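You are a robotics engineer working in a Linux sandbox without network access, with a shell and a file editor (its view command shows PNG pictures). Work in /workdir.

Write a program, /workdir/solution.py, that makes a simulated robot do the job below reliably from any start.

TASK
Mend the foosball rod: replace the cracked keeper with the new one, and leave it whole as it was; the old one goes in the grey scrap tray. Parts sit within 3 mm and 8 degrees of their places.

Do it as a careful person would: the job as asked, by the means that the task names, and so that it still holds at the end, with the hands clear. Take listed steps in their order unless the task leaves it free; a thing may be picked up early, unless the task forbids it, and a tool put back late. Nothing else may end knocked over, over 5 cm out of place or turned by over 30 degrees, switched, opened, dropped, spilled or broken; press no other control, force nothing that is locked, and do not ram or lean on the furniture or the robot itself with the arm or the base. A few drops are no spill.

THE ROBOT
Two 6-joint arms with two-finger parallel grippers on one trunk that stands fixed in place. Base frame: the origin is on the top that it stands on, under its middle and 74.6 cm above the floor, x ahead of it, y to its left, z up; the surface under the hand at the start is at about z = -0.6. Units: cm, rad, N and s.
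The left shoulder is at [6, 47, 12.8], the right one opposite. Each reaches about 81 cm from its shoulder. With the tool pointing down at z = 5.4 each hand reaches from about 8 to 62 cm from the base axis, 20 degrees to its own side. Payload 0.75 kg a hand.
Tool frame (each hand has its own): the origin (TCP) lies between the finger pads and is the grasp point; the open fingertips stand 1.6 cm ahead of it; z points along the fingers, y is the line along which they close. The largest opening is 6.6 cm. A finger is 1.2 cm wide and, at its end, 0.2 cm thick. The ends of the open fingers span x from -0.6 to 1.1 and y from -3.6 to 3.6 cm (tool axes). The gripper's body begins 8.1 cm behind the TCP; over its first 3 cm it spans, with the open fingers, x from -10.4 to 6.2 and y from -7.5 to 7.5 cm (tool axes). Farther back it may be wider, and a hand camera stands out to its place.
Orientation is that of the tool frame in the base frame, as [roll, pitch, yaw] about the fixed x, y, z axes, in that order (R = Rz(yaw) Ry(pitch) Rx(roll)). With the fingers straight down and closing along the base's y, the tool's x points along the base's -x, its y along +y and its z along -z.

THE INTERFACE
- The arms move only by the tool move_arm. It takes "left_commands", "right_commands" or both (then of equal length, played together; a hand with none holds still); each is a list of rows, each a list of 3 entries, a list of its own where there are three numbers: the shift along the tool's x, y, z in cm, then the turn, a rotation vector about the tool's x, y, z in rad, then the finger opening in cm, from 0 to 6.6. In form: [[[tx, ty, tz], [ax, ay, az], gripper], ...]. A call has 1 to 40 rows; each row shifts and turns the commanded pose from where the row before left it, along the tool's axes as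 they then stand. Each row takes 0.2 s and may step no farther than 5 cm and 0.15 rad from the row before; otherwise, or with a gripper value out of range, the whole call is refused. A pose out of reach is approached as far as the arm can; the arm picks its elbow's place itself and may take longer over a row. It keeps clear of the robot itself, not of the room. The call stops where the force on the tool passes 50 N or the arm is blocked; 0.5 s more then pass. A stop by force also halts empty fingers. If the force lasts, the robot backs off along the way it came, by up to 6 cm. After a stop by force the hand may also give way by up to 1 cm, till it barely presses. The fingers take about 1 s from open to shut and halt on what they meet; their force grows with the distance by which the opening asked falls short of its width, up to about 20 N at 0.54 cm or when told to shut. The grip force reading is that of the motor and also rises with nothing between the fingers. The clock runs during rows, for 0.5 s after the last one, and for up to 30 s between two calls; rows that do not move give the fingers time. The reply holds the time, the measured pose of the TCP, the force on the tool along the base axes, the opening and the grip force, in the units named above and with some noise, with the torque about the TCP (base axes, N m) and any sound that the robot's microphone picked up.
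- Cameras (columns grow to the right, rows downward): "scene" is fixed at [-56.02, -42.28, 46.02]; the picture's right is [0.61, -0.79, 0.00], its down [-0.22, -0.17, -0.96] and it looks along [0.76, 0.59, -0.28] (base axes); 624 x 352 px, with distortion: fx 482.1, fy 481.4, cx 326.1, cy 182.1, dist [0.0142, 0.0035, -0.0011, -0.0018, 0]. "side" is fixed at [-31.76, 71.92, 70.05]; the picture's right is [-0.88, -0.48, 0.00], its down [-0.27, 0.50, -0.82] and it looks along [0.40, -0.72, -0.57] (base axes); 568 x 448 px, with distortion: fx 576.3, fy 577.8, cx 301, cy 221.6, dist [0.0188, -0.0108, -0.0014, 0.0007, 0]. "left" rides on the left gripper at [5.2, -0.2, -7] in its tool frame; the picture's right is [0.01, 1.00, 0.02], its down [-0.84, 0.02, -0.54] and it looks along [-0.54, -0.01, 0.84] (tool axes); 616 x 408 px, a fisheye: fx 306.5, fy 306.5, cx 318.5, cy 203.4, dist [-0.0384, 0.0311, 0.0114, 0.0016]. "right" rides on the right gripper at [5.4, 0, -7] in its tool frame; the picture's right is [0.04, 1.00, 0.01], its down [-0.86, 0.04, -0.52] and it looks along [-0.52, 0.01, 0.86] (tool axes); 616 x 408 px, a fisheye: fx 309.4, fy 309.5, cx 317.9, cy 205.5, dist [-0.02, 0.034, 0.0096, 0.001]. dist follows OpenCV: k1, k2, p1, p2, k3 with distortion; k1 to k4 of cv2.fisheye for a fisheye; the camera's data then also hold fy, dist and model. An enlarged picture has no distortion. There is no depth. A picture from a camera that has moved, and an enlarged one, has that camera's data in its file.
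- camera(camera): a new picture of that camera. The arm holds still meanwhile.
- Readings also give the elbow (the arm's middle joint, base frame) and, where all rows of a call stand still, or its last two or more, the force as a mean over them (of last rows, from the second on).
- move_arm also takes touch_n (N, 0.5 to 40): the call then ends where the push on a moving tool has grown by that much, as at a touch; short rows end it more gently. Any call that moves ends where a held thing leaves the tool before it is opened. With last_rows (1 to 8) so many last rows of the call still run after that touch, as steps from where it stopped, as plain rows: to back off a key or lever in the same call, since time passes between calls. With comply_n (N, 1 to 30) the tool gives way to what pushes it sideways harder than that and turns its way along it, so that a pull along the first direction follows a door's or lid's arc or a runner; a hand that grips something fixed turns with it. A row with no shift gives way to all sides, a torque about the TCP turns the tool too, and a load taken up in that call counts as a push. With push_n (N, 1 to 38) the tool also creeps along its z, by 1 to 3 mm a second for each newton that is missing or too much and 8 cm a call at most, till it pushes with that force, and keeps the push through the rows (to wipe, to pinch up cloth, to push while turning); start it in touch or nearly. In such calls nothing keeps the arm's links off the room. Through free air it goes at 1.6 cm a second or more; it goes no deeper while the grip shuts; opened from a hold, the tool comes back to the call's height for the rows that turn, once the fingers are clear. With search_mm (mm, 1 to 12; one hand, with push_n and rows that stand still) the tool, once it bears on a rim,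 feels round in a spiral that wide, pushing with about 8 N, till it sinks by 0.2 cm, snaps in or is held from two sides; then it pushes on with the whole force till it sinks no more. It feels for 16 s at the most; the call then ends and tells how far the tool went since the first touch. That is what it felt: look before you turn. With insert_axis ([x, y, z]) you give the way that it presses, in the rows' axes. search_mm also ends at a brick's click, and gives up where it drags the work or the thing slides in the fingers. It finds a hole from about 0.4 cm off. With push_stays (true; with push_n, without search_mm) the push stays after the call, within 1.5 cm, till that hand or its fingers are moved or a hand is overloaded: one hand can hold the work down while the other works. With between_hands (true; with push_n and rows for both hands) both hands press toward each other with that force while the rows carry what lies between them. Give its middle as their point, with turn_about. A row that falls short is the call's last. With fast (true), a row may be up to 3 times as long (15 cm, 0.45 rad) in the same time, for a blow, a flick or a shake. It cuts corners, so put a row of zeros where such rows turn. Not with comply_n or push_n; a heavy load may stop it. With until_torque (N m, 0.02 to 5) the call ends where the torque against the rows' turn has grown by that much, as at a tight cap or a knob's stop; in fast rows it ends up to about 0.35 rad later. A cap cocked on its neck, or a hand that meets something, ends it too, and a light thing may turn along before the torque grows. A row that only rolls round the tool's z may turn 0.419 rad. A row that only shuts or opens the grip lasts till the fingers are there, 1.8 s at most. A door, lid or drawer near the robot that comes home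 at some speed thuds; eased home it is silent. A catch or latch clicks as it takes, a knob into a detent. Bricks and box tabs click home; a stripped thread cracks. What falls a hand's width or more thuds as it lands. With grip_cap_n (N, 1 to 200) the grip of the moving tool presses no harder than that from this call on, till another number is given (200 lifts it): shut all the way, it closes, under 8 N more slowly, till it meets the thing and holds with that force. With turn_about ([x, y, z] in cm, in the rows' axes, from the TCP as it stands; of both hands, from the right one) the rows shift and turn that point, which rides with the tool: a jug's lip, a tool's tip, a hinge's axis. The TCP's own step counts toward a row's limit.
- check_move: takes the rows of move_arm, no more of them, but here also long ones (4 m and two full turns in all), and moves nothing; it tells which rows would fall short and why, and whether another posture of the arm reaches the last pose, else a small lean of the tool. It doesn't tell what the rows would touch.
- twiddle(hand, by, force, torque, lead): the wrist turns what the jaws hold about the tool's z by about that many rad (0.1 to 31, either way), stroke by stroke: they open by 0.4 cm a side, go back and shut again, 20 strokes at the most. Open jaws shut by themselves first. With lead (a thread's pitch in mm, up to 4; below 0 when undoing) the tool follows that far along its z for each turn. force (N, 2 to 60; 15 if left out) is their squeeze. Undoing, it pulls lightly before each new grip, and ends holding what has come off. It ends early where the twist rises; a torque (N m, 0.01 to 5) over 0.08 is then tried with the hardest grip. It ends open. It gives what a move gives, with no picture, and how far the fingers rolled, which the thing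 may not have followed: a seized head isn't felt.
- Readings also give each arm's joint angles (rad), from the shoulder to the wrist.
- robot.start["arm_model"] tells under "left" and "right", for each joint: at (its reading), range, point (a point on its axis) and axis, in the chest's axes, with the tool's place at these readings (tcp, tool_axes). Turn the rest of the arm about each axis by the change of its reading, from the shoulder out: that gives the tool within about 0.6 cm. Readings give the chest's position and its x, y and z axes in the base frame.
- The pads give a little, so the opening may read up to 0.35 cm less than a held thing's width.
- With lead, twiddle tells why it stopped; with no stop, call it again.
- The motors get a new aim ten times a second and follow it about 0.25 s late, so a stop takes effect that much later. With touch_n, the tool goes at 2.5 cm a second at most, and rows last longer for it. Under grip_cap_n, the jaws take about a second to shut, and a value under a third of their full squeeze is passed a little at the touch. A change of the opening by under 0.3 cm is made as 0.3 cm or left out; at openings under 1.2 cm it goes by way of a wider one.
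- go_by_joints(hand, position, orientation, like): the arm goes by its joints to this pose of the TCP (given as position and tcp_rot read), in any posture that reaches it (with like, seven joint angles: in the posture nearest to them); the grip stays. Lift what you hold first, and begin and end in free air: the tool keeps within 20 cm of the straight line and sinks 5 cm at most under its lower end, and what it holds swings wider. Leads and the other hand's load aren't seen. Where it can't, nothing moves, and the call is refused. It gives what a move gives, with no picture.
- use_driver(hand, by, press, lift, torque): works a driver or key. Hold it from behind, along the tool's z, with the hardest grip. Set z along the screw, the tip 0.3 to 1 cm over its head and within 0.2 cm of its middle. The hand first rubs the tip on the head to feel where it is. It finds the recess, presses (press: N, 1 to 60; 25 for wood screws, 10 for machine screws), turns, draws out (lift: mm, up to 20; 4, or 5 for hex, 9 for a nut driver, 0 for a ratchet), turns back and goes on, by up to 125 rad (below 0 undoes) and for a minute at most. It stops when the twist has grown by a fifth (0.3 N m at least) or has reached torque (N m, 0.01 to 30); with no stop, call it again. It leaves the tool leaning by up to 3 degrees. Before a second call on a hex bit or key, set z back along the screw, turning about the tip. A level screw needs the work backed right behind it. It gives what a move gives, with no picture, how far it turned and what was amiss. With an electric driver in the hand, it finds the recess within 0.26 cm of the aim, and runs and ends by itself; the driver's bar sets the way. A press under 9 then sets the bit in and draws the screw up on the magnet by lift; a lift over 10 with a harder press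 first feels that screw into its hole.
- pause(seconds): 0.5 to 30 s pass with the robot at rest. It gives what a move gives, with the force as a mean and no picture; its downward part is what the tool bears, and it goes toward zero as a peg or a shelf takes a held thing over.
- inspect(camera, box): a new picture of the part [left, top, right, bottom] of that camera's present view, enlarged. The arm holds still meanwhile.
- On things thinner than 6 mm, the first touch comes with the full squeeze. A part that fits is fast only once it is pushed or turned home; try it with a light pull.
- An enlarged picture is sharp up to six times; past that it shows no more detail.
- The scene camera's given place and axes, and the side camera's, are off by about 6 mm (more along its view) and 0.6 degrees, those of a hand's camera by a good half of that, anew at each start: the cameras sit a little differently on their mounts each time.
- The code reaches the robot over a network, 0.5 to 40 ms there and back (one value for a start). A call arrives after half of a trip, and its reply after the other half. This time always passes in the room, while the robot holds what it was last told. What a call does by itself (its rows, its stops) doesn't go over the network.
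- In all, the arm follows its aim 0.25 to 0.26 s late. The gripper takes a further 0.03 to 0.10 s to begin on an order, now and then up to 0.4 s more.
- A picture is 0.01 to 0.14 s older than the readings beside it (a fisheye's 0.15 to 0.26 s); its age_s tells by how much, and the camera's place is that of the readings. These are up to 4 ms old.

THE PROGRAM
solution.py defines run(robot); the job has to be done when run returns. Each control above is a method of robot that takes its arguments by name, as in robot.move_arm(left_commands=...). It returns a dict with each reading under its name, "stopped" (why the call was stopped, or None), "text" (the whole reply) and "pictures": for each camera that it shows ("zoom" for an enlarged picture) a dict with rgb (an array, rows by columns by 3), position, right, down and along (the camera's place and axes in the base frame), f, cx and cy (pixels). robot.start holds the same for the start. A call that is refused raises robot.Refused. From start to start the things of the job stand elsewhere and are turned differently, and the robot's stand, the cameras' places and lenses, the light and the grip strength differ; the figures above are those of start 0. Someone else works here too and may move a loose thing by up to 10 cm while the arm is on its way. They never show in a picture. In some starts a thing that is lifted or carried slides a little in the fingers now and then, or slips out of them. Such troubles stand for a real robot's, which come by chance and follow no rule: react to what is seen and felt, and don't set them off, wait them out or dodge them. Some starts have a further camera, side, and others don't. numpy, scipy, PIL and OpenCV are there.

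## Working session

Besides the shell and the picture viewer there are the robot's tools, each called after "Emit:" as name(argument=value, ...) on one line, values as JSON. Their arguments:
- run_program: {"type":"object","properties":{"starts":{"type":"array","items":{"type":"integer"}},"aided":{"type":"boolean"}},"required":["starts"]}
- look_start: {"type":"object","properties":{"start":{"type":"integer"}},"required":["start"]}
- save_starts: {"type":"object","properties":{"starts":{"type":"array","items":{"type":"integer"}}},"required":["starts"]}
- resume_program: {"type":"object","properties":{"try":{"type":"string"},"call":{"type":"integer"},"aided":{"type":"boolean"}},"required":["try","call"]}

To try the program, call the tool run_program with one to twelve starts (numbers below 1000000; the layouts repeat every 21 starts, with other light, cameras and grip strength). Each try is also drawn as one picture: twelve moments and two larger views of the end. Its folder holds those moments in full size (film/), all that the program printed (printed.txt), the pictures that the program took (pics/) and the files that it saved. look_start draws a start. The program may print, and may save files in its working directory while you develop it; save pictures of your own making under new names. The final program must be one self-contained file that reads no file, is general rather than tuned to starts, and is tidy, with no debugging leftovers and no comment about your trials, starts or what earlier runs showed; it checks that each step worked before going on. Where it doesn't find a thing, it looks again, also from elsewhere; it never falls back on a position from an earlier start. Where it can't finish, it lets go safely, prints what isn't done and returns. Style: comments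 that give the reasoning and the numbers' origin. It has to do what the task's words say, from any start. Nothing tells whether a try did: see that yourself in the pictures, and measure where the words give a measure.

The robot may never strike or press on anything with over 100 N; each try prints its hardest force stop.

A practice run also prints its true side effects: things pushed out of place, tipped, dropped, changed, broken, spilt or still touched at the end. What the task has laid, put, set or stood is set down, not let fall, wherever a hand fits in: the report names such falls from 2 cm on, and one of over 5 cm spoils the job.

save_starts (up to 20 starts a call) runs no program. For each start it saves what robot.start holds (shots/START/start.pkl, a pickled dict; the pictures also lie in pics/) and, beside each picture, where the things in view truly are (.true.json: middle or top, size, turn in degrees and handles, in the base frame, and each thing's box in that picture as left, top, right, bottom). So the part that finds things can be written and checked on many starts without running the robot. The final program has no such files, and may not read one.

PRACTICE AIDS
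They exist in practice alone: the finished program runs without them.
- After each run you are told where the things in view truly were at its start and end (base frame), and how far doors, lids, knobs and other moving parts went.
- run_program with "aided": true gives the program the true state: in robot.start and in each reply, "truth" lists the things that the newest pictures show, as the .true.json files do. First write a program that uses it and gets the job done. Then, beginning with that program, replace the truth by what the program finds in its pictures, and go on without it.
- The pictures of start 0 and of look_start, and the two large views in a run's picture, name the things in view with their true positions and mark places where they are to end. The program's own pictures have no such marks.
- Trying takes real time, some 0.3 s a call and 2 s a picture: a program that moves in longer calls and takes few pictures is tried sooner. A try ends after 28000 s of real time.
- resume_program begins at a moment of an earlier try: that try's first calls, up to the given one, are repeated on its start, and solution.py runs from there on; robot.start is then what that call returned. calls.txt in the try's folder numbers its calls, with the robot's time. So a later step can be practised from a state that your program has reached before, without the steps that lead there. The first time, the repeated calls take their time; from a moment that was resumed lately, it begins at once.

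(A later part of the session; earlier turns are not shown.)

```bash
cd /workdir && ls && wc -l src/*.py && ls runs | tail -12 && cat src/g_job.py
```

```text
dev
old
pics
runs
shots
solution.py
src
start0
tools
  179 src/a_geom.py
  134 src/b_things.py
  179 src/c_world.py
  235 src/d_vision.py
  272 src/e_arm.py
  125 src/f_eyes.py
  633 src/g_job.py
 1757 total
019_start134
019_start137
019_start138
019_start141
019_start146
020_start1
021_start147
021_start149
021_start153
021_start159
021_start161
021_start162
# ---------------------------------------------------------------------------
# The job. The right hand, on the bumper's side, does all that goes along the
# rod; the left one draws the pin and keeps it until it is wanted again.
# ---------------------------------------------------------------------------

# Where the hands wait and look (x, y, z and heading in the base frame): high and to
# the side, with the camera, which leans 32 degrees, turned to the table's middle.
LOOKOUTS = {"left": [(22, 32, 24, 58), (6, 28, 24, 100), (18, 12, 24, 0), (14, 8, 24, 120)],
            "right": [(16, -26, 24, -80), (14, -12, 24, -150), (18, -14, 24, 20),
                      (8, -24, 24, -150)]}
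TITLES = {"old": "cracked keeper", "new": "new keeper", "pin": "lock pin", "bumper": "bumper",
          "tray": "scrap tray"}
TRAYS = [tray_shape(*sizes) for sizes in itertools.product((1.02, 0.98, 1.06, 0.94), repeat=2)]
# Forces as read, in N: the stated 20 to pull and 28 to press, with the joints'
# friction on top, yet under the robot's own stop at 50.
PULL, PRESS = 38, 43
PADS = (0.2, 0, 0.6)  # the point between the pads' middles, in tool axes
HOVER = 4.0  # over the tray's floor; its walls stand 3.2 cm above that


class Job:
    def __init__(self, robot):
        self.world = World(robot.start)
        self.world.put("stand", None, shift(9.5 * Z), spread(0, 0))
        for name, part in PARTS.items():
            self.world.put(name, "stand", part.seat, spread(0.04, 0.02))
        for name in "tray", "leaflet":
            self.world.put(name, "stand", pose(), spread(0, 0))
        self.eyes = Eyes(robot, self.world)
        self.left, self.right = self.arms = [Arm(robot, self.world, hand) for hand in HANDS]
        self.pressed = {"pin", "bumper"}  # the parts that have been pushed home

    # How things stand

    def at(self, name):
        return self.world.place(name, "stand")

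    def known(self, name):
        return bool(self.world.frames[name].shape)

    def held(self, name):
        return name in (self.left.held, self.right.held)

    def misfit(self, name):
        """How a part lies from its seat, in the seat's axes: x is the way off."""
        misses = offset(PARTS[name].seat, self.at(name) @ PARTS[name].alike)
        return misses[length(misses[:, 3:]).argmin()]

    def mounted(self, name, depth=0.0):
        """Whether a part is on the rod, or in it, at least so deep."""
        miss = self.misfit(name)
        return (self.known(name) and -1 < miss[0] < PARTS[name].stroke - depth
                and length(miss[1:3]) < 0.7)

    def seated(self, name):
        """Pushed home and within two thirds of the 3 mm and 8 degrees asked for;
        the last third is left for the error of measuring. Round parts may be spun."""
        miss = self.misfit(name)
        return (name in self.pressed and self.known(name) and not self.held(name)
                and length(miss[:3]) < 0.2 and length(miss[3 if name == "new" else 4:]) < 5.3 * DEG)

    def off(self, name):
        return self.known(name) and not self.mounted(name)

    def aside(self, name):
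        return self.off(name) and not self.held(name)

    def scrapped(self, name):
        if self.held(name) or not (self.known(name) and self.known("tray")):
            return False
        corners = apply(self.world.place(name, "tray"), PARTS[name].shape.corners)
        return (np.abs(corners) < self.world.frames["tray"].shape.corners.max(0) + 2 * Z).all()

    def stowed(self, name):
        """Whether a keeper lies in the tray, or at least stands safely on the table."""
        return self.scrapped(name) or self.aside(name) and self.at(name)[2, 2] > 0.99

    # Finding things

    def cameras(self, arm):
        return [arm.hand] + self.world.fixed

    def retire(self, arm, number=0):
        x, y, z, heading = LOOKOUTS[arm.hand][number]
        goal = inv(self.world.place("stand")) @ shift((x, y, z)) @ spin(heading * DEG * Z)
        if length(offset(arm.tool, goal @ spin(np.pi * X))) > 3:
            arm.travel(goal @ spin(np.pi * X))

    def viewpoints(self, first):
        """Cameras to search with: as they stand, and then free hands from other places."""
        yield from first
        for number, arm in itertools.product(range(4), self.arms):
            if not arm.held:
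                self.retire(arm, number)
                arm.grip(6.6)
                yield from self.cameras(arm) if number == 0 else [arm.hand]
                self.retire(arm)

    def survey(self):
        """Finds the rod, and calibrates all cameras and both arms on it."""
        world, eyes = self.world, self.eyes
        for arm in self.arms:
            self.retire(arm)
            eyes.use(eyes.view(arm.hand), [arm.hand])  # the fingers tell how the camera sits
        for name in eyes.landmarks[1:]:
            world.frames[name].shape = PARTS[name].shape
        rests = shift(9.5 * Z) @ turns(Z, range(-140, -39, 5))  # it lies across, bumper to the right
        if not any(eyes.find(eyes.landmarks, camera, rests, [STAND])
                   for camera in self.viewpoints(world.fixed)):
            raise Setback("the rod is not to be seen")
        for camera in world.fixed:
            eyes.use(eyes.view(camera, eyes.around("stand", 2)), eyes.landmarks)
            close = np.vstack([eyes.around("old", 1), eyes.around("bumper", 1)])
            eyes.use(eyes.view(camera, close), eyes.landmarks)
        for hand in HANDS:
            eyes.use(eyes.view(hand), eyes.landmarks)
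        self.find("new", world.fixed + ["right"])
        eyes.look("new", world.fixed)
        # The leaflet stands behind the work. All beyond its nearest corner is kept free,
        # or all that the work doesn't need if it isn't recognised.
        foot = max(8, self.at("new")[1, 3] + 2.5)
        if eyes.find(["leaflet"], "scene", resting(0, pose(), range(-30, 31, 3)), [LEAFLET]):
            foot = max(foot, apply(self.at("leaflet"), LEAFLET.corners)[:, 1].min() - 2)
        world.put("leaflet", "stand", shift((0, foot, TABLE)) @ LEAN, spread(0, 0),
                  Shape([block((-30, 30), (0, 20), (3, 30))]))
        self.find("tray", ["left"] + world.fixed)

    def find(self, name, cameras):
        """Seeks a loose thing all over the table."""
        if name == "tray":
            rests, shapes = resting(0, pose(), range(0, 180, 8)), TRAYS
        else:
            rests, shapes = np.concatenate(PARTS[name].rests), [PARTS[name].shape]
        if not any(self.eyes.find([name], camera, rests, shapes)
                   for camera in self.viewpoints(cameras)):
            raise Setback(f"the {TITLES[name]} is not to be seen")

    def stayed(self, name, cameras):
        """Measures a loose thing again, since someone may move it. True if it is
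        still in its place, False if not, None if that is hidden."""
        before = self.at(name)
        self.world.loosen(name, spread((0.3, 0.3, 0.02), (0.005, 0.005, 0.06)))
        return self.eyes.look(name, cameras) and bool(length(offset(before, self.at(name))) < 1.5)

    def remeasure(self, name, doubt, cameras):
        """Looks for a part close to where it was, and failing that farther round."""
        for share in 0.1, 0.7:
            self.world.loosen(name, share * doubt)
            seen = self.eyes.look(name, cameras)
            if seen:
                break
        return seen

    def locate(self, name, cameras):
        if not (self.known(name) and self.stayed(name, cameras)):
            self.find(name, cameras)

    # Holding things

    def width(self, name, grasp):
        """A part's width between the pads."""
        solid = min(PARTS[name].shape.solids, key=lambda solid: solid.distance(apply(grasp, PADS)))
        return np.ptp(apply(inv(grasp), solid.corners)[:, 1])

    def check_hold(self, arm, cameras):
        """Measures how the part sits in the fingers now, since it may slide and
        swing there. True if it was seen."""
        if arm.gap < 1.2:  # the thinnest part, the pin's head, reads 1.6
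            raise Setback(f"the {TITLES[arm.held]} slipped out of the fingers")
        return self.remeasure(arm.held, spread((1, 0.15, 1), (0.1, 0.5, 0.1)), cameras)

    def carry(self, arm, goal):
        """Brings the held part to a pose through free air."""
        self.check_hold(arm, [arm.hand])
        for _ in range(3):
            arm.travel(goal @ self.world.place(arm.hand, arm.held))
            if not self.check_hold(arm, self.cameras(arm)):
                break
            miss = offset(goal, self.at(arm.held))
            if length(miss[:3]) < 1.5 and length(miss[3:]) < 0.15:
                return
        raise Setback(f"the {TITLES[arm.held]} isn't where the hand should have it")

    def lift(self, arm):
        arm.line(shift(3 * Z) @ arm.tool, 0.8)

    def take(self, arm, name, grasp):
        """Closes the hand on a part, in this pose relative to it. The hand comes
        closer in stages, and goes on only while it sees the part in its place."""
        world, width, loose = self.world, self.width(name, grasp), not self.mounted(name)
        arm.grip(min(width + 1.6, 6.6))
        arm.travel(self.at(name) @ grasp @ shift(-7 * Z))
        for back in 7, 3.5, 0, 0:
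            cameras = self.cameras(arm) if back == 7 else [arm.hand]
            seen = self.stayed(name, cameras) if loose else self.eyes.look(name, [arm.hand])
            if not seen and (back or loose):
                raise Setback(f"the {TITLES[name]} doesn't show where it was")
            if back == 7 and name != "new" and not self.mounted("new") and self.known("new"):
                if self.stayed("new", cameras) is False:
                    raise Setback("the new keeper has moved, and may be in the way")
            arm.settle(self.at(name) @ grasp @ shift(-back * Z), 0.18 + back / 20)
        arm.grip(0)
        if name in self.eyes.landmarks:
            self.eyes.landmarks.remove(name)
        arm.held = name
        self.pressed.discard(name)
        world.attach(name, arm.hand)
        world.loosen(name, spread(0.1, 0.03))
        if not width - 0.5 < arm.gap < width + 0.3:  # the pads give by up to 0.35 cm
            self.let_go(arm)
            raise Setback(f"the fingers missed the {TITLES[name]}")
        self.check_hold(arm, [arm.hand])

    def let_go(self, arm):
        """Opens, backs off along the fingers, and looks where the part stayed. One
        that was on the rod may be anywhere between the fingers' place and its seat."""
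        name, arm.held = arm.held, None
        self.world.attach(name, "stand")
        places, miss = [self.at(name)], self.misfit(name)
        if length(miss[1:3]) < 1 and miss[0] < PARTS[name].stroke + 4:
            places += [PARTS[name].seat @ shift(x * X) for x in np.arange(0, miss[0], 1.5)]
        arm.grip(min(max(arm.gap, 2) + 1.5, 6.6))
        arm.line(arm.tool @ shift(-7 * Z), 0.8)
        for place, doubt in [(places[0], 0.25)] + [(place, 0.65) for place in places]:
            self.world.put(name, "stand", place, spread(doubt, doubt / 4), PARTS[name].shape)
            if self.eyes.look(name, self.cameras(arm)):
                return
        self.world.frames[name].shape = None

    def seat_merits(self, arm, name, grasps, ignore=(), span=(0, np.inf)):
        """For each grasp and each way round that the part can sit, the least merit
        of the hand's poses along the stroke, or along this span of it."""
        part = PARTS[name]
        stroke = np.linspace(0, part.stroke + part.run_up, 2 + int(part.stroke / 2.5)).clip(*span)
        places = part.seat @ shift(np.outer(stroke, X)) @ part.alike[:, None]
        return np.array([arm.merit(places @ grasp, [name, *ignore], self.width(name, grasp) + 1,
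                                   (name, inv(grasp))).min(1) for grasp in grasps])

    def reachable(self, arm, name, grasps, ignore=()):
        """Those grasps that will do for a part where it is now, the best first."""
        widths = np.array([self.width(name, grasp) for grasp in grasps]).round(1)
        merits = np.zeros(len(grasps))
        for width in set(widths):
            merits[widths == width] = arm.merit(
                self.at(name) @ grasps[widths == width, None] @ shift(np.outer((0, -3, -7), Z)),
                [name, *ignore], width + 1.6).min(1)
        # Away from the part's middle the hold is poorer, on a round head by two thirds.
        merits /= np.maximum(0.75 + 0.7 * length(apply(grasps, PADS)[:, 0]), 1)
        order = np.argsort(-merits)[:min((merits > 0.02).sum(), 40)]
        return grasps[order], merits[order]

    def best_grasp(self, arm, name, ignore=(), laying=True, span=(0, np.inf)):
        """The grasp that best suits a part's place and all that is to be done with
        it, and its merit."""
        along_rod = name != "old" or self.mounted(name)
        grasps, *merits = self.reachable(
            arm, name, PARTS[name].grasps if along_rod else PARTS[name].holds, ignore)
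        if not len(grasps):
            return None, -1
        if along_rod:
            merits.append(self.seat_merits(arm, name, grasps, ignore, span).max(1))
        if name == "old" and laying:  # once it is off the rod, it could also be taken anew
            merits.append([max(self.plan_laying(arm, name, grasp)[0], 0.1 * along_rod)
                           for grasp in grasps])
        least = np.min(merits, 0)
        best = (least * (1 + 0.2 * np.mean(merits, 0).clip(0))).argmax()
        return grasps[best], least[best]

    # Setting things down

    def free_places(self, arm, name):
        """Poses in which a part could wait on bare table, clear of all strokes."""
        # What the left hand is to fetch should wait nearer to its side.
        wish = (2, 0) if name in ("old", "pin") else (19, 0)
        spots = np.mgrid[-35:28:1.5, -15:18:1.5, TABLE:TABLE + 1].reshape(3, -1).T
        spots = spots[spots[:, 0] < 9] if arm is self.left else spots[spots[:, 0] > -6]
        # Clear of the rod, of the hand that slides a keeper to 4 cm beyond its end, of the
        # hand that comes for the pin, and of the table's edge.
        off_rod = length(spots[:, :2] - spots[:, :1].clip(max=ROD_END + 4) * (1, 0))
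        spots = spots[(off_rod > (7 if name in ("old", "new") else 5))
                      & ((np.abs(spots[:, 0]) > 9) | (spots[:, 1] > 0))
                      & (apply(self.world.place("stand"), spots)[:, 0] > -1)]
        for other in set(self.world.bodies()) & {"post", "tray", *PARTS} - {name}:
            apart = length(spots[:, :2] - self.at(other)[:2, 3])
< truncated lines 315-366 >
...ng the rod apart

    def make_room(self, arm, name):
        """Moves any loose part that stands in the way of this one."""
        for other in PARTS:
            if other == name or not self.aside(other) or self.scrapped(other):
                continue
            if self.stayed(other, self.cameras(self.right)) is False:
                self.find(other, self.cameras(self.right))
            merit = max(self.best_grasp(arm, name, (), False)[1], 0)
            if merit < 0.4 and merit < 0.7 * self.best_grasp(arm, name, [other], False)[1]:
                self.shift_aside(self.right, other)
                self.retire(self.right)

    def take_mounted(self, arm, name, span):
        grasp, merit = self.best_grasp(arm, name, span=span) if self.mounted(name) else (None, -1)
        if merit < -0.3:  # the hand's outline is generous by that much
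            raise Setback(f"the {TITLES[name]} can't be taken where it is")
        self.take(arm, name, grasp)

    def take_off(self, arm, name):
        """Draws a part off the rod, or the pin out of it, and keeps it in the hand."""
        self.make_room(arm, name)
        part, halt = PARTS[name], PARTS[name].stroke - PARTS[name].bite
        grasp, merit = self.best_grasp(arm, name, span=(self.misfit(name)[0], np.inf))
        if merit < 0.02 and self.misfit(name)[0] < halt - 0.4:
            # No one grasp has room all along. So the part is first drawn out only as far
            # as it stays by itself, and is taken anew there.
            self.take_mounted(arm, name, (0, halt))
            arm.slide(part.seat[:3, 0], halt - 0.2 - self.misfit(name)[0], PULL)
            self.let_go(arm)
        if merit < 0.02:
            self.take_mounted(arm, name, (self.misfit(name)[0], part.stroke))
        else:
            self.take(arm, name, grasp)
        for limit in PULL, 15:  # a second, light pull makes up for what the fingers slid
            arm.slide(part.seat[:3, 0], part.stroke + 0.5 - self.misfit(name)[0], limit)
            self.check_hold(arm, self.cameras(arm))
            if not self.mounted(name, -0.2):
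                return self.lift(arm)
        raise Setback(f"the {TITLES[name]} didn't come off")

    def put_by(self, arm, name):
        places = self.free_places(arm, name)
        if not arm.held:
            self.take_off(arm, name)
        self.park(arm, places)

    # Putting it together

    def fetch(self, arm, name):
        """Picks a part up, after moving and turning it if no grasp suits otherwise."""
        self.retire(arm)
        self.locate(name, self.cameras(arm))
        self.make_room(arm, name)
        halt = PARTS[name].stroke - PARTS[name].bite
        grasp, merit = self.best_grasp(arm, name)
        if merit < 0.05 and name == "pin":
            grasp, merit = self.best_grasp(arm, name, span=(halt, np.inf))
        if merit < 0.05:
            near = len(self.reachable(arm, name, PARTS[name].holds)[0])
            self.shift_aside(arm if near else self.right, name)
            raise Setback(f"the {TITLES[name]} had to be moved first")
        self.take(arm, name, grasp)
        self.lift(arm)

    def thread(self, arm, name):
        """Lines the held part up in front of its stroke, and slides it in till it bites."""
        part, way, grasp = PARTS[name], PARTS[name].seat[:3, 0], self.world.place(arm.hand, name)
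        merits = self.seat_merits(arm, name, [grasp])[0]
        if merits.max() < 0:
            merits = self.seat_merits(arm, name, [grasp], (), (part.stroke - part.bite, part.stroke))[0]
        if merits.max() < -0.5:
            self.park(arm, self.free_places(arm, name))
            raise Setback(f"the {TITLES[name]} needs a better grip")
        mouth = shift(part.stroke * way) @ part.seat @ part.alike[merits.argmax()]
        self.carry(arm, shift(part.run_up * way + 3 * Z) @ mouth)
        for attempt in range(4):
            # The tapers catch 2 mm of error. After two misses the aim is varied by 1.5.
            aim = shift(np.cross(way, RANDOM.normal(0, 0.15 * (attempt > 1), 3))) @ mouth
            # Steps all in one direction, each corrected by a look: no joint has to
            # turn round through its slack just before the mouth.
            for gap in np.arange(part.run_up, -0.4, -0.3):
                for _ in range(3 if gap > 0.2 else 1):
                    arm.line(shift(gap * way) @ aim @ self.world.place(arm.hand, name))
                    self.check_hold(arm, self.cameras(arm) if 0.2 < gap < 0.4 else [arm.hand])
                    if length(offset(aim, self.at(name))[1:3]) < 0.15 + gap / 6:
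                        break
            # Till it is seen to have entered, the push stays too light to shift it in the fingers.
            for limit in 20, 34:
                self.press(arm, name, self.misfit(name)[0] - part.stroke + part.bite + 0.2, limit)
                self.check_hold(arm, [arm.hand])
                if self.mounted(name, part.bite):
                    return
                if not self.mounted(name, 0.7):
                    break
            arm.slide(way, part.stroke + 0.5 - self.misfit(name)[0], 22)
            self.check_hold(arm, self.cameras(arm))
        raise Setback(f"the {TITLES[name]} doesn't go in")

    def press(self, arm, name, distance, limit=PRESS):
        """Pushes a part toward its seat, and listens for it to snap in."""
        arm.slide(-PARTS[name].seat[:3, 0], distance, limit, "snap")
        if "snap" in arm.heard:
            self.pressed.add(name)

    def press_with_tips(self, arm, name):
        """Presses on the end of the pin or the bumper with shut fingers, which can't
        slip. False if there is no room for that."""
        part, way = PARTS[name], PARTS[name].seat[:3, 0]
        tips = shift((part.shape.corners[:, 0].max() + 0.9) * X)  # their edge stays 3 mm off
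        poses = grasps(tips @ turns(X, range(0, 360, 20)), 1.2)
        merits = arm.merit(self.at(name) @ poses[:, None] @ shift(np.outer((0, -4), Z)), (), 0)
        if merits.min(1).max() < 0.02:
            return False
        best = poses[(merits.min(1).clip(max=0.5) * (1.5 - poses[:, 0, 2])).argmax()]
        arm.travel(self.at(name) @ best @ shift(-4 * Z))
        self.eyes.look(name, [arm.hand])
        arm.grip(0)
        arm.settle(self.at(name) @ best, 0.15)
        self.press(arm, name, self.misfit(name)[0] + 1)
        arm.line(arm.tool @ shift(-5 * Z))
        arm.grip(4)
        self.world.put(name, "stand", part.seat @ spin(self.misfit(name)[3] * X),
                       spread(0.1 + 0.4 * np.abs(way), 0.05), part.shape)
        if self.eyes.look(name, self.cameras(arm)):
            self.pressed.add(name)  # with the full force; whether it is home is now seen
        return True

    def put_on(self, arm, name):
        if arm.held or not self.mounted(name):
            if not arm.held:
                self.fetch(arm, name)
            self.thread(arm, name)
            if self.seat_merits(arm, name, [self.world.place(arm.hand, name)], (), (0, 0)).max() < 0:
                self.let_go(arm)  # held like this, it can't go all the way
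                self.take_mounted(arm, name, (0, self.misfit(name)[0]))
        elif name == "new" or not self.press_with_tips(arm, name):
            self.take_mounted(arm, name, (0, self.misfit(name)[0]))
        if arm.held:
            if name == "new":  # it only rests against the collar
                self.press(arm, name, self.misfit(name)[0] + 0.3, 28)
                self.pressed.add(name)
            elif name not in self.pressed:
                self.press(arm, name, self.misfit(name)[0] + 0.4)
            self.check_hold(arm, [arm.hand])
            self.let_go(arm)
        if not self.seated(name):
            raise Setback(f"the {TITLES[name]} isn't home")
        if name not in self.eyes.landmarks:
            self.eyes.landmarks.append(name)

    # Clearing up

    def plan_laying(self, arm, name, grasp):
        """How best to lay a keeper in the tray. The hand can't tilt far enough to hold
        it level there, so its foot is set down first and it swings down in the fingers.
        Returns the merit, and the keeper's and the tool's poses during that swing."""
        tray, by_faces = self.at("tray"), abs(grasp[1, 1]) > 0.7
        tray = shift((*tray[:2, 3], TABLE)) @ spin(np.arctan2(tray[1, 0], tray[0, 0]) * Z)
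        # The floor is 0.4 cm thick, and the keeper's middle lies 2.1 cm below its bore.
        flat = (shift((2.1, 0, 0.4 + (1.8 if by_faces else 1.4))) @ spin(90 * DEG * Y)
                @ spin((0 if by_faces else 90) * DEG * Z))
        # The foot's upper edge leans out as the keeper rises, so it lands farther in.
        foot, plans = np.array([-6.55, 0, 0.9]), []
        # Askew by 24 degrees it still fits; that and a lean get the forearm past the post.
        for turn, askew, lean, alike, swing in itertools.product(
                (0, 180), range(-24, 25, 12), range(-20, 21, 10), PARTS[name].alike,
                range(0, 61, 12)):
            rise = np.linspace(swing, 0, 13)
            landing = foot + 2 * abs(lean) * DEG * Z + 2.6 * np.outer(np.sin(rise * DEG), X)
            arc = (tray @ spin((turn + askew) * DEG * Z) @ shift(landing) @ spin(lean * DEG * X)
                   @ turns(Y, -rise) @ shift(-foot) @ flat @ alike)
            pads = apply(arc @ grasp, PADS)[:, 0]
            plans.append((1 - 0.005 * (swing + abs(askew) + abs(lean)), arc,
                          shift(pads - pads[0]) @ arc[0] @ grasp))
        ease, arcs, tools = map(np.array, zip(*plans))
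        stations = shift(np.outer((HOVER, 0, 0), Z)) @ tools[:, [0, 0, -1]]
        merits = arm.merit(stations, [name], self.width(name, grasp) + 1.2)
        merits = ease * merits.min(1).clip(max=0.9)
        return merits.max(), arcs[merits.argmax()], tools[merits.argmax()]

    def scrap(self, arm, name):
        self.locate("tray", self.cameras(self.left))
        if self.scrapped(name):
            return
        if not arm.held:
            self.fetch(arm, name)
        for _ in range(4):
            merit, arc, tools = self.plan_laying(arm, name, self.world.place(arm.hand, name))
            if merit < 0:
                self.park(arm, self.free_places(arm, name))
                raise Setback(f"the {TITLES[name]} needs a better grip")
            miss = offset(shift(HOVER * Z) @ arc[0], self.at(name))
            if length(miss[:3]) < 2 and length(miss[3:]) < 0.3:
                break
            self.carry(arm, shift(HOVER * Z) @ arc[0])
            self.locate("tray", [*HANDS] + self.world.fixed)
        else:
            raise Setback("the tray doesn't stay in its place")
        arm.settle(shift((HOVER - 0.5) * Z) @ tools[0], 0.5)
        arm.settle(tools[0], 0.5)
        stopped = not arm.play(arm.posture(tools, arm.angles))
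        reached = length(tools[:, :3, 3] - arm.tool[:3, 3]).argmin() if stopped else -1
        self.world.frames[name].local = inv(tools[reached]) @ arc[reached]
        self.set_down(arm, tools[-1, 2, 3])

    def check(self):
        """With the hands clear, measures every part afresh against the stand."""
        for arm in self.arms:
            self.retire(arm)
        self.eyes.landmarks = ["stand"]
        for name in filter(self.known, PARTS):
            if self.remeasure(name, spread(1, 0.3), [*HANDS] + self.world.fixed) is False:
                self.world.frames[name].shape = None
        self.locate("tray", ["left"] + self.world.fixed)

    # When something goes wrong

    def recover(self, arm):
        """Takes a hand out of the work. What is on the rod or has slipped is let go."""
        arm.relax()
        if arm.held and (arm.gap < 1.2 or self.mounted(arm.held, PARTS[arm.held].bite)):
            self.let_go(arm)
        elif arm.held and self.mounted(arm.held):
            arm.slide(PARTS[arm.held].seat[:3, 0], PARTS[arm.held].bite + 0.3, PULL)
        elif not arm.held and arm.tool[2, 3] < 6:
            arm.line(arm.tool @ shift(-6 * Z))
        # Perhaps a picture has misled the arm's calibration, so it is trusted less.
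        self.world.loosen(arm.hand + " arm", spread(0.006, 0.01))
        if not arm.held:
            self.retire(arm)

    def attempt(self, action, *arguments):
        try:
            action(*arguments)
            return True
        except (Setback, self.eyes.robot.Refused) as trouble:
            print(f"Setback: {trouble}.")
            return False

    def unload(self, arm):
        """Frees a hand that has no further use for what it holds."""
        def park():
            self.park(arm, self.free_places(arm, arm.held))
        for _ in range(2):
            if arm.held and not self.attempt(park):
                self.attempt(self.recover, arm)
        if arm.held:
            self.attempt(arm.slide, -Z, arm.tool[2, 3] - TABLE, 9)
            self.attempt(self.let_go, arm)

    def achieve(self, aim, action, arm, name):
        """Tries one step, with the other hand out of the way, until its aim is met.
        A part that has got lost is sought first."""
        def step():
            self.retire(self.left if arm is self.right else self.right)
            if not self.known(name):
                self.find(name, self.cameras(arm))
            if not aim(name):
                action(arm, name)
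        for _ in range(7):
            if not aim(name) and not self.attempt(step):
                self.attempt(self.recover, arm)
        return aim(name)

    def mend(self):
        left, right = self.arms
        if not (any(self.attempt(self.survey) for _ in range(3))
                and self.achieve(self.aside, self.put_by, right, "bumper")
                and self.achieve(self.off, self.take_off, left, "pin")
                and self.achieve(self.off, self.take_off, right, "old")):
            return
        # If the right hand can't get to the tray, the left one does it when it is free.
        self.achieve(self.stowed, self.scrap, right, "old")
        self.unload(right)
        for _ in range(2):  # what the check finds amiss gets a second round
            whole = all(self.achieve(self.seated, self.put_on, arm, name)  # in the leaflet's order
                        for arm, name in ((right, "new"), (left, "pin"), (right, "bumper")))
            self.unload(left)
            self.unload(right)
            self.achieve(self.scrapped, self.scrap, left, "old")
            if not whole or self.attempt(self.check) and not self.undone():
                return

    def undone(self):
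        return ([] if self.scrapped("old") else ["the cracked keeper isn't in the scrap tray"]) + [
            f"the {TITLES[name]} isn't home on the rod"
            for name in ("new", "pin", "bumper") if not self.seated(name)]


def run(robot):
    job = Job(robot)
    job.mend()
    for arm in job.arms:
        job.unload(arm)
        job.attempt(job.retire, arm)
    print(f"Not done: {'; '.join(job.undone())}." if job.undone() else "The rod is mended.")
```

```bash
cd /workdir && sed -n 312,370p src/g_job.py; cat src/f_eyes.py
```

```text
        grasp = self.world.place(arm.hand, name)
        places = shift(0.4 * Z) @ combined(places, PARTS[name].alike)
        merits = arm.merit(places @ grasp, (), arm.gap + 1.5, (name, inv(grasp)))
        if merits.max() < 0:
            raise Setback(f"there is no place to put the {TITLES[name]} down")
        turn = length(offset(self.at(name), places)[:, 3:])
        goal = places[(merits * (np.linspace(1, 0.95, len(merits)) - 0.1 * turn)).argmax()]
        self.carry(arm, shift(2.5 * Z) @ goal)
        tool = goal @ self.world.place(arm.hand, name)
        arm.settle(tool, 0.2)
        self.set_down(arm, tool[2, 3] - 0.4)

    def shift_aside(self, arm, name):
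        """Takes a loose part and puts it down in a free place, the right way up."""
        places = self.free_places(arm, name)
        grasps, merits = self.reachable(arm, name, PARTS[name].holds)
        there = [arm.merit(shift(0.4 * Z) @ combined(places, PARTS[name].alike, grasp), [name],
                           self.width(name, grasp) + 1.5).max() for grasp in grasps]
        if not len(grasps) or np.minimum(merits, there).max() < 0.02:
            raise Setback(f"the {TITLES[name]} can't be taken where it lies")
        self.take(arm, name, grasps[np.minimum(merits, there).argmax()])
        self.lift(arm)
        self.park(arm, places)

    # Taking the rod apart

    def make_room(self, arm, name):
        """Moves any loose part that stands in the way of this one."""
        for other in PARTS:
            if other == name or not self.aside(other) or self.scrapped(other):
                continue
            if self.stayed(other, self.cameras(self.right)) is False:
                self.find(other, self.cameras(self.right))
            merit = max(self.best_grasp(arm, name, (), False)[1], 0)
            if merit < 0.4 and merit < 0.7 * self.best_grasp(arm, name, [other], False)[1]:
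                self.shift_aside(self.right, other)
                self.retire(self.right)

    def take_mounted(self, arm, name, span):
        grasp, merit = self.best_grasp(arm, name, span=span) if self.mounted(name) else (None, -1)
        if merit < -0.3:  # the hand's outline is generous by that much
            raise Setback(f"the {TITLES[name]} can't be taken where it is")
        self.take(arm, name, grasp)

    def take_off(self, arm, name):
        """Draws a part off the rod, or the pin out of it, and keeps it in the hand."""
        self.make_room(arm, name)
        part, halt = PARTS[name], PARTS[name].stroke - PARTS[name].bite
        grasp, merit = self.best_grasp(arm, name, span=(self.misfit(name)[0], np.inf))
        if merit < 0.02 and self.misfit(name)[0] < halt - 0.4:
            # No one grasp has room all along. So the part is first drawn out only as far
            # as it stays by itself, and is taken anew there.
            self.take_mounted(arm, name, (0, halt))
            arm.slide(part.seat[:3, 0], halt - 0.2 - self.misfit(name)[0], PULL)
            self.let_go(arm)
        if merit < 0.02:
            self.take_mounted(arm, name, (self.misfit(name)[0], part.stroke))
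        else:
            self.take(arm, name, grasp)
# ---------------------------------------------------------------------------
# Looking: which pictures to take, and what to believe of them.
# ---------------------------------------------------------------------------

GOOD = 0.62  # a right fit has 75 to 100 % of its silhouette on edges, a chance one under half


class Eyes:
    def __init__(self, robot, world):
        self.robot, self.world = robot, world
        self.landmarks = ["stand", "old", "pin", "bumper"]  # what is known to stay put

    def view(self, camera, points=None):
        """An enlarged picture of these points (stand's frame), or a wide one without
        them. None if they lie outside the camera's view."""
        lens = self.robot.start["pictures"][camera]
        size, centre = np.array(lens["rgb"].shape[1::-1]), np.array([lens["cx"], lens["cy"]])
        # Farther out than 36 degrees a fisheye's picture stretches too much.
        limits = np.array([centre - 195, centre + 195] if camera in HANDS else [0 * size, size])
        low, high = limits
        if points is not None:
            local = apply(self.world.place("stand", camera + " eye"), points)
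            angles = np.arctan2(length(local[:, :2]), local[:, 2])[:, None].clip(max=1.4)
            radii = angles if camera in HANDS else np.tan(angles)
            pixels = (centre + lens["f"] * radii * unit(local[:, :2])).clip(*limits)
            low, high = pixels.min(0), pixels.max(0)
            if (high - low).min() < 5:
                return None
        half = np.maximum((high - low) / 2, size / 12)  # sharp up to six times
        box = np.array([(low + high) / 2 - half, (low + high) / 2 + half]).clip(0, size)
        picture = self.robot.inspect(camera=camera, box=box.astype(int).ravel().tolist())
        picture = picture["pictures"]["zoom"]
        if camera in HANDS:
            self.world.follow(camera, read_camera(picture) @ inv(self.world.mounts[camera]))
        return View(camera, picture)

    def around(self, name, margin):
        """The corners of a box round a body, in the stand's frame."""
        corners = self.world.frames[name].shape.corners
        box = itertools.product(*zip(corners.min(0) - margin, corners.max(0) + margin))
        return apply(self.world.place(name, "stand"), list(box))

    def use(self, view, names):
        """Corrects the world by what a picture shows of a group of bodies. Returns
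        for each that should show whether it did."""
        seen = {}
        while view and names:
            fit = match(self.world, view, names)
            # A scrap of outline would fit anywhere within a wide doubt.
            unsure = self.world.doubt(names[0], view.eye)[:3].max() > 0.7
            if not fit or not fit.shares or unsure and fit.shown < 0.3:
                break
            worst = min(fit.shares, key=fit.shares.get)
            if fit.shares[worst] >= GOOD and fit.colour > 0.25:
                self.world.accept(fit.change, fit.covariance)
                return {**seen, **dict.fromkeys(fit.shares, True)}
            seen[worst], names = False, [name for name in names if name != worst]
        return seen

    def look(self, name, cameras):
        """Measures a body with each of these cameras. True if one of them saw it,
        False if none did that should have, None if it is hidden from all."""
        verdicts = []
        for camera in cameras:
            margin = 2 + 2 * self.world.doubt(name, camera + " eye")[:3].max()
            view = self.view(camera, None if camera in HANDS else self.around(name, margin))
            self.use(view, [other for other in self.landmarks if other != name])
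            verdicts += self.use(view, [name]).values()
        return max(verdicts, default=None)

    def find(self, names, camera, rests, shapes):
        """Seeks a body, with what hangs on it, all over one camera's view. Each likely
        place gets an enlarged picture, and the best fit of all is taken if it is good."""
        world, name = self.world, names[0]
        parent, best = world.frames[name].parent, (0, None)
        # The stand is level, at a height known to 1 cm; the rest lies on its table.
        doubt = (1, 1, 0.25, 0.02, 0.02, 0.25) if parent else (1, 1, 0.7, 0, 0, 0.1)
        world.frames[name].shape = None
        twins = [world.place(other, parent)[:3, 3] for other in {"old", "new"} & {*world.bodies()}]
        wide = self.view(camera)
        if parent:
            self.use(wide, self.landmarks)
        world.frames[name].shape = shapes[0]
        for guess in guesses(world, wide, names, rests, 5):
            if parent and any(length(guess[:3, 3] - twin) < 2.5 for twin in twins):
                continue
            world.put(name, parent, guess, doubt, shapes[0])
            view = self.view(camera, self.around(name, 3))
            for shape in shapes if view else []:
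                world.put(name, parent, guess, doubt, shape)
                fit = match(world, view, names)
                if not fit or fit.quality < 0.3:
                    break
                if fit.quality > GOOD + 0.08 and fit.colour > 0.4 and fit.shown > 0.4:
                    best = max(best, (fit.quality + 0.3 * fit.colour, (guess, shape, fit)),
                               key=lambda pair: pair[0])
        if not best[1]:
            world.frames[name].shape = None
            return False
        guess, shape, fit = best[1]
        world.put(name, parent, guess, doubt, shape)
        world.accept(fit.change, fit.covariance)
        return True

    def clutter(self, spots, cameras):
        """For places on the table, how unlike bare table the 5 cm round each look:
        bare, it has no strong edge and the table's usual hue. One clear view is enough."""
        disc = np.mgrid[-5:5.1:0.25, -5:5.1:0.25, 0:1].reshape(3, -1).T
        points, result = spots[:, None] + disc[length(disc) < 5], np.full(len(spots), 9.0)
        for camera in cameras:
            view = self.view(camera, points[:, ::50].reshape(-1, 3))
            if not view:
                continue
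            local = apply(self.world.place("stand", view.eye), points)
            scale = view.f / np.median(local[..., 2])
            light = np.log(cv2.GaussianBlur(view.rgb, (0, 0), max(0.1 * scale, 0.5)) + 10)
            slope = np.hypot(*(length(part) for part in np.gradient(light, axis=(0, 1)))) * scale
            pixels = view.project(local)
            inside = view.holds(pixels)
            columns, rows = np.moveaxis(pixels.astype(int).clip(0, view.size - 1), -1, 0)
            hue = (light - light.mean(2, keepdims=True))[rows, columns]
            if inside.any():
                odd = slope[rows, columns] + 4 * length(hue - np.median(hue[inside], 0))
                result = np.minimum(result, np.percentile(np.where(inside, odd, 9), 98, axis=1))
        return result
```

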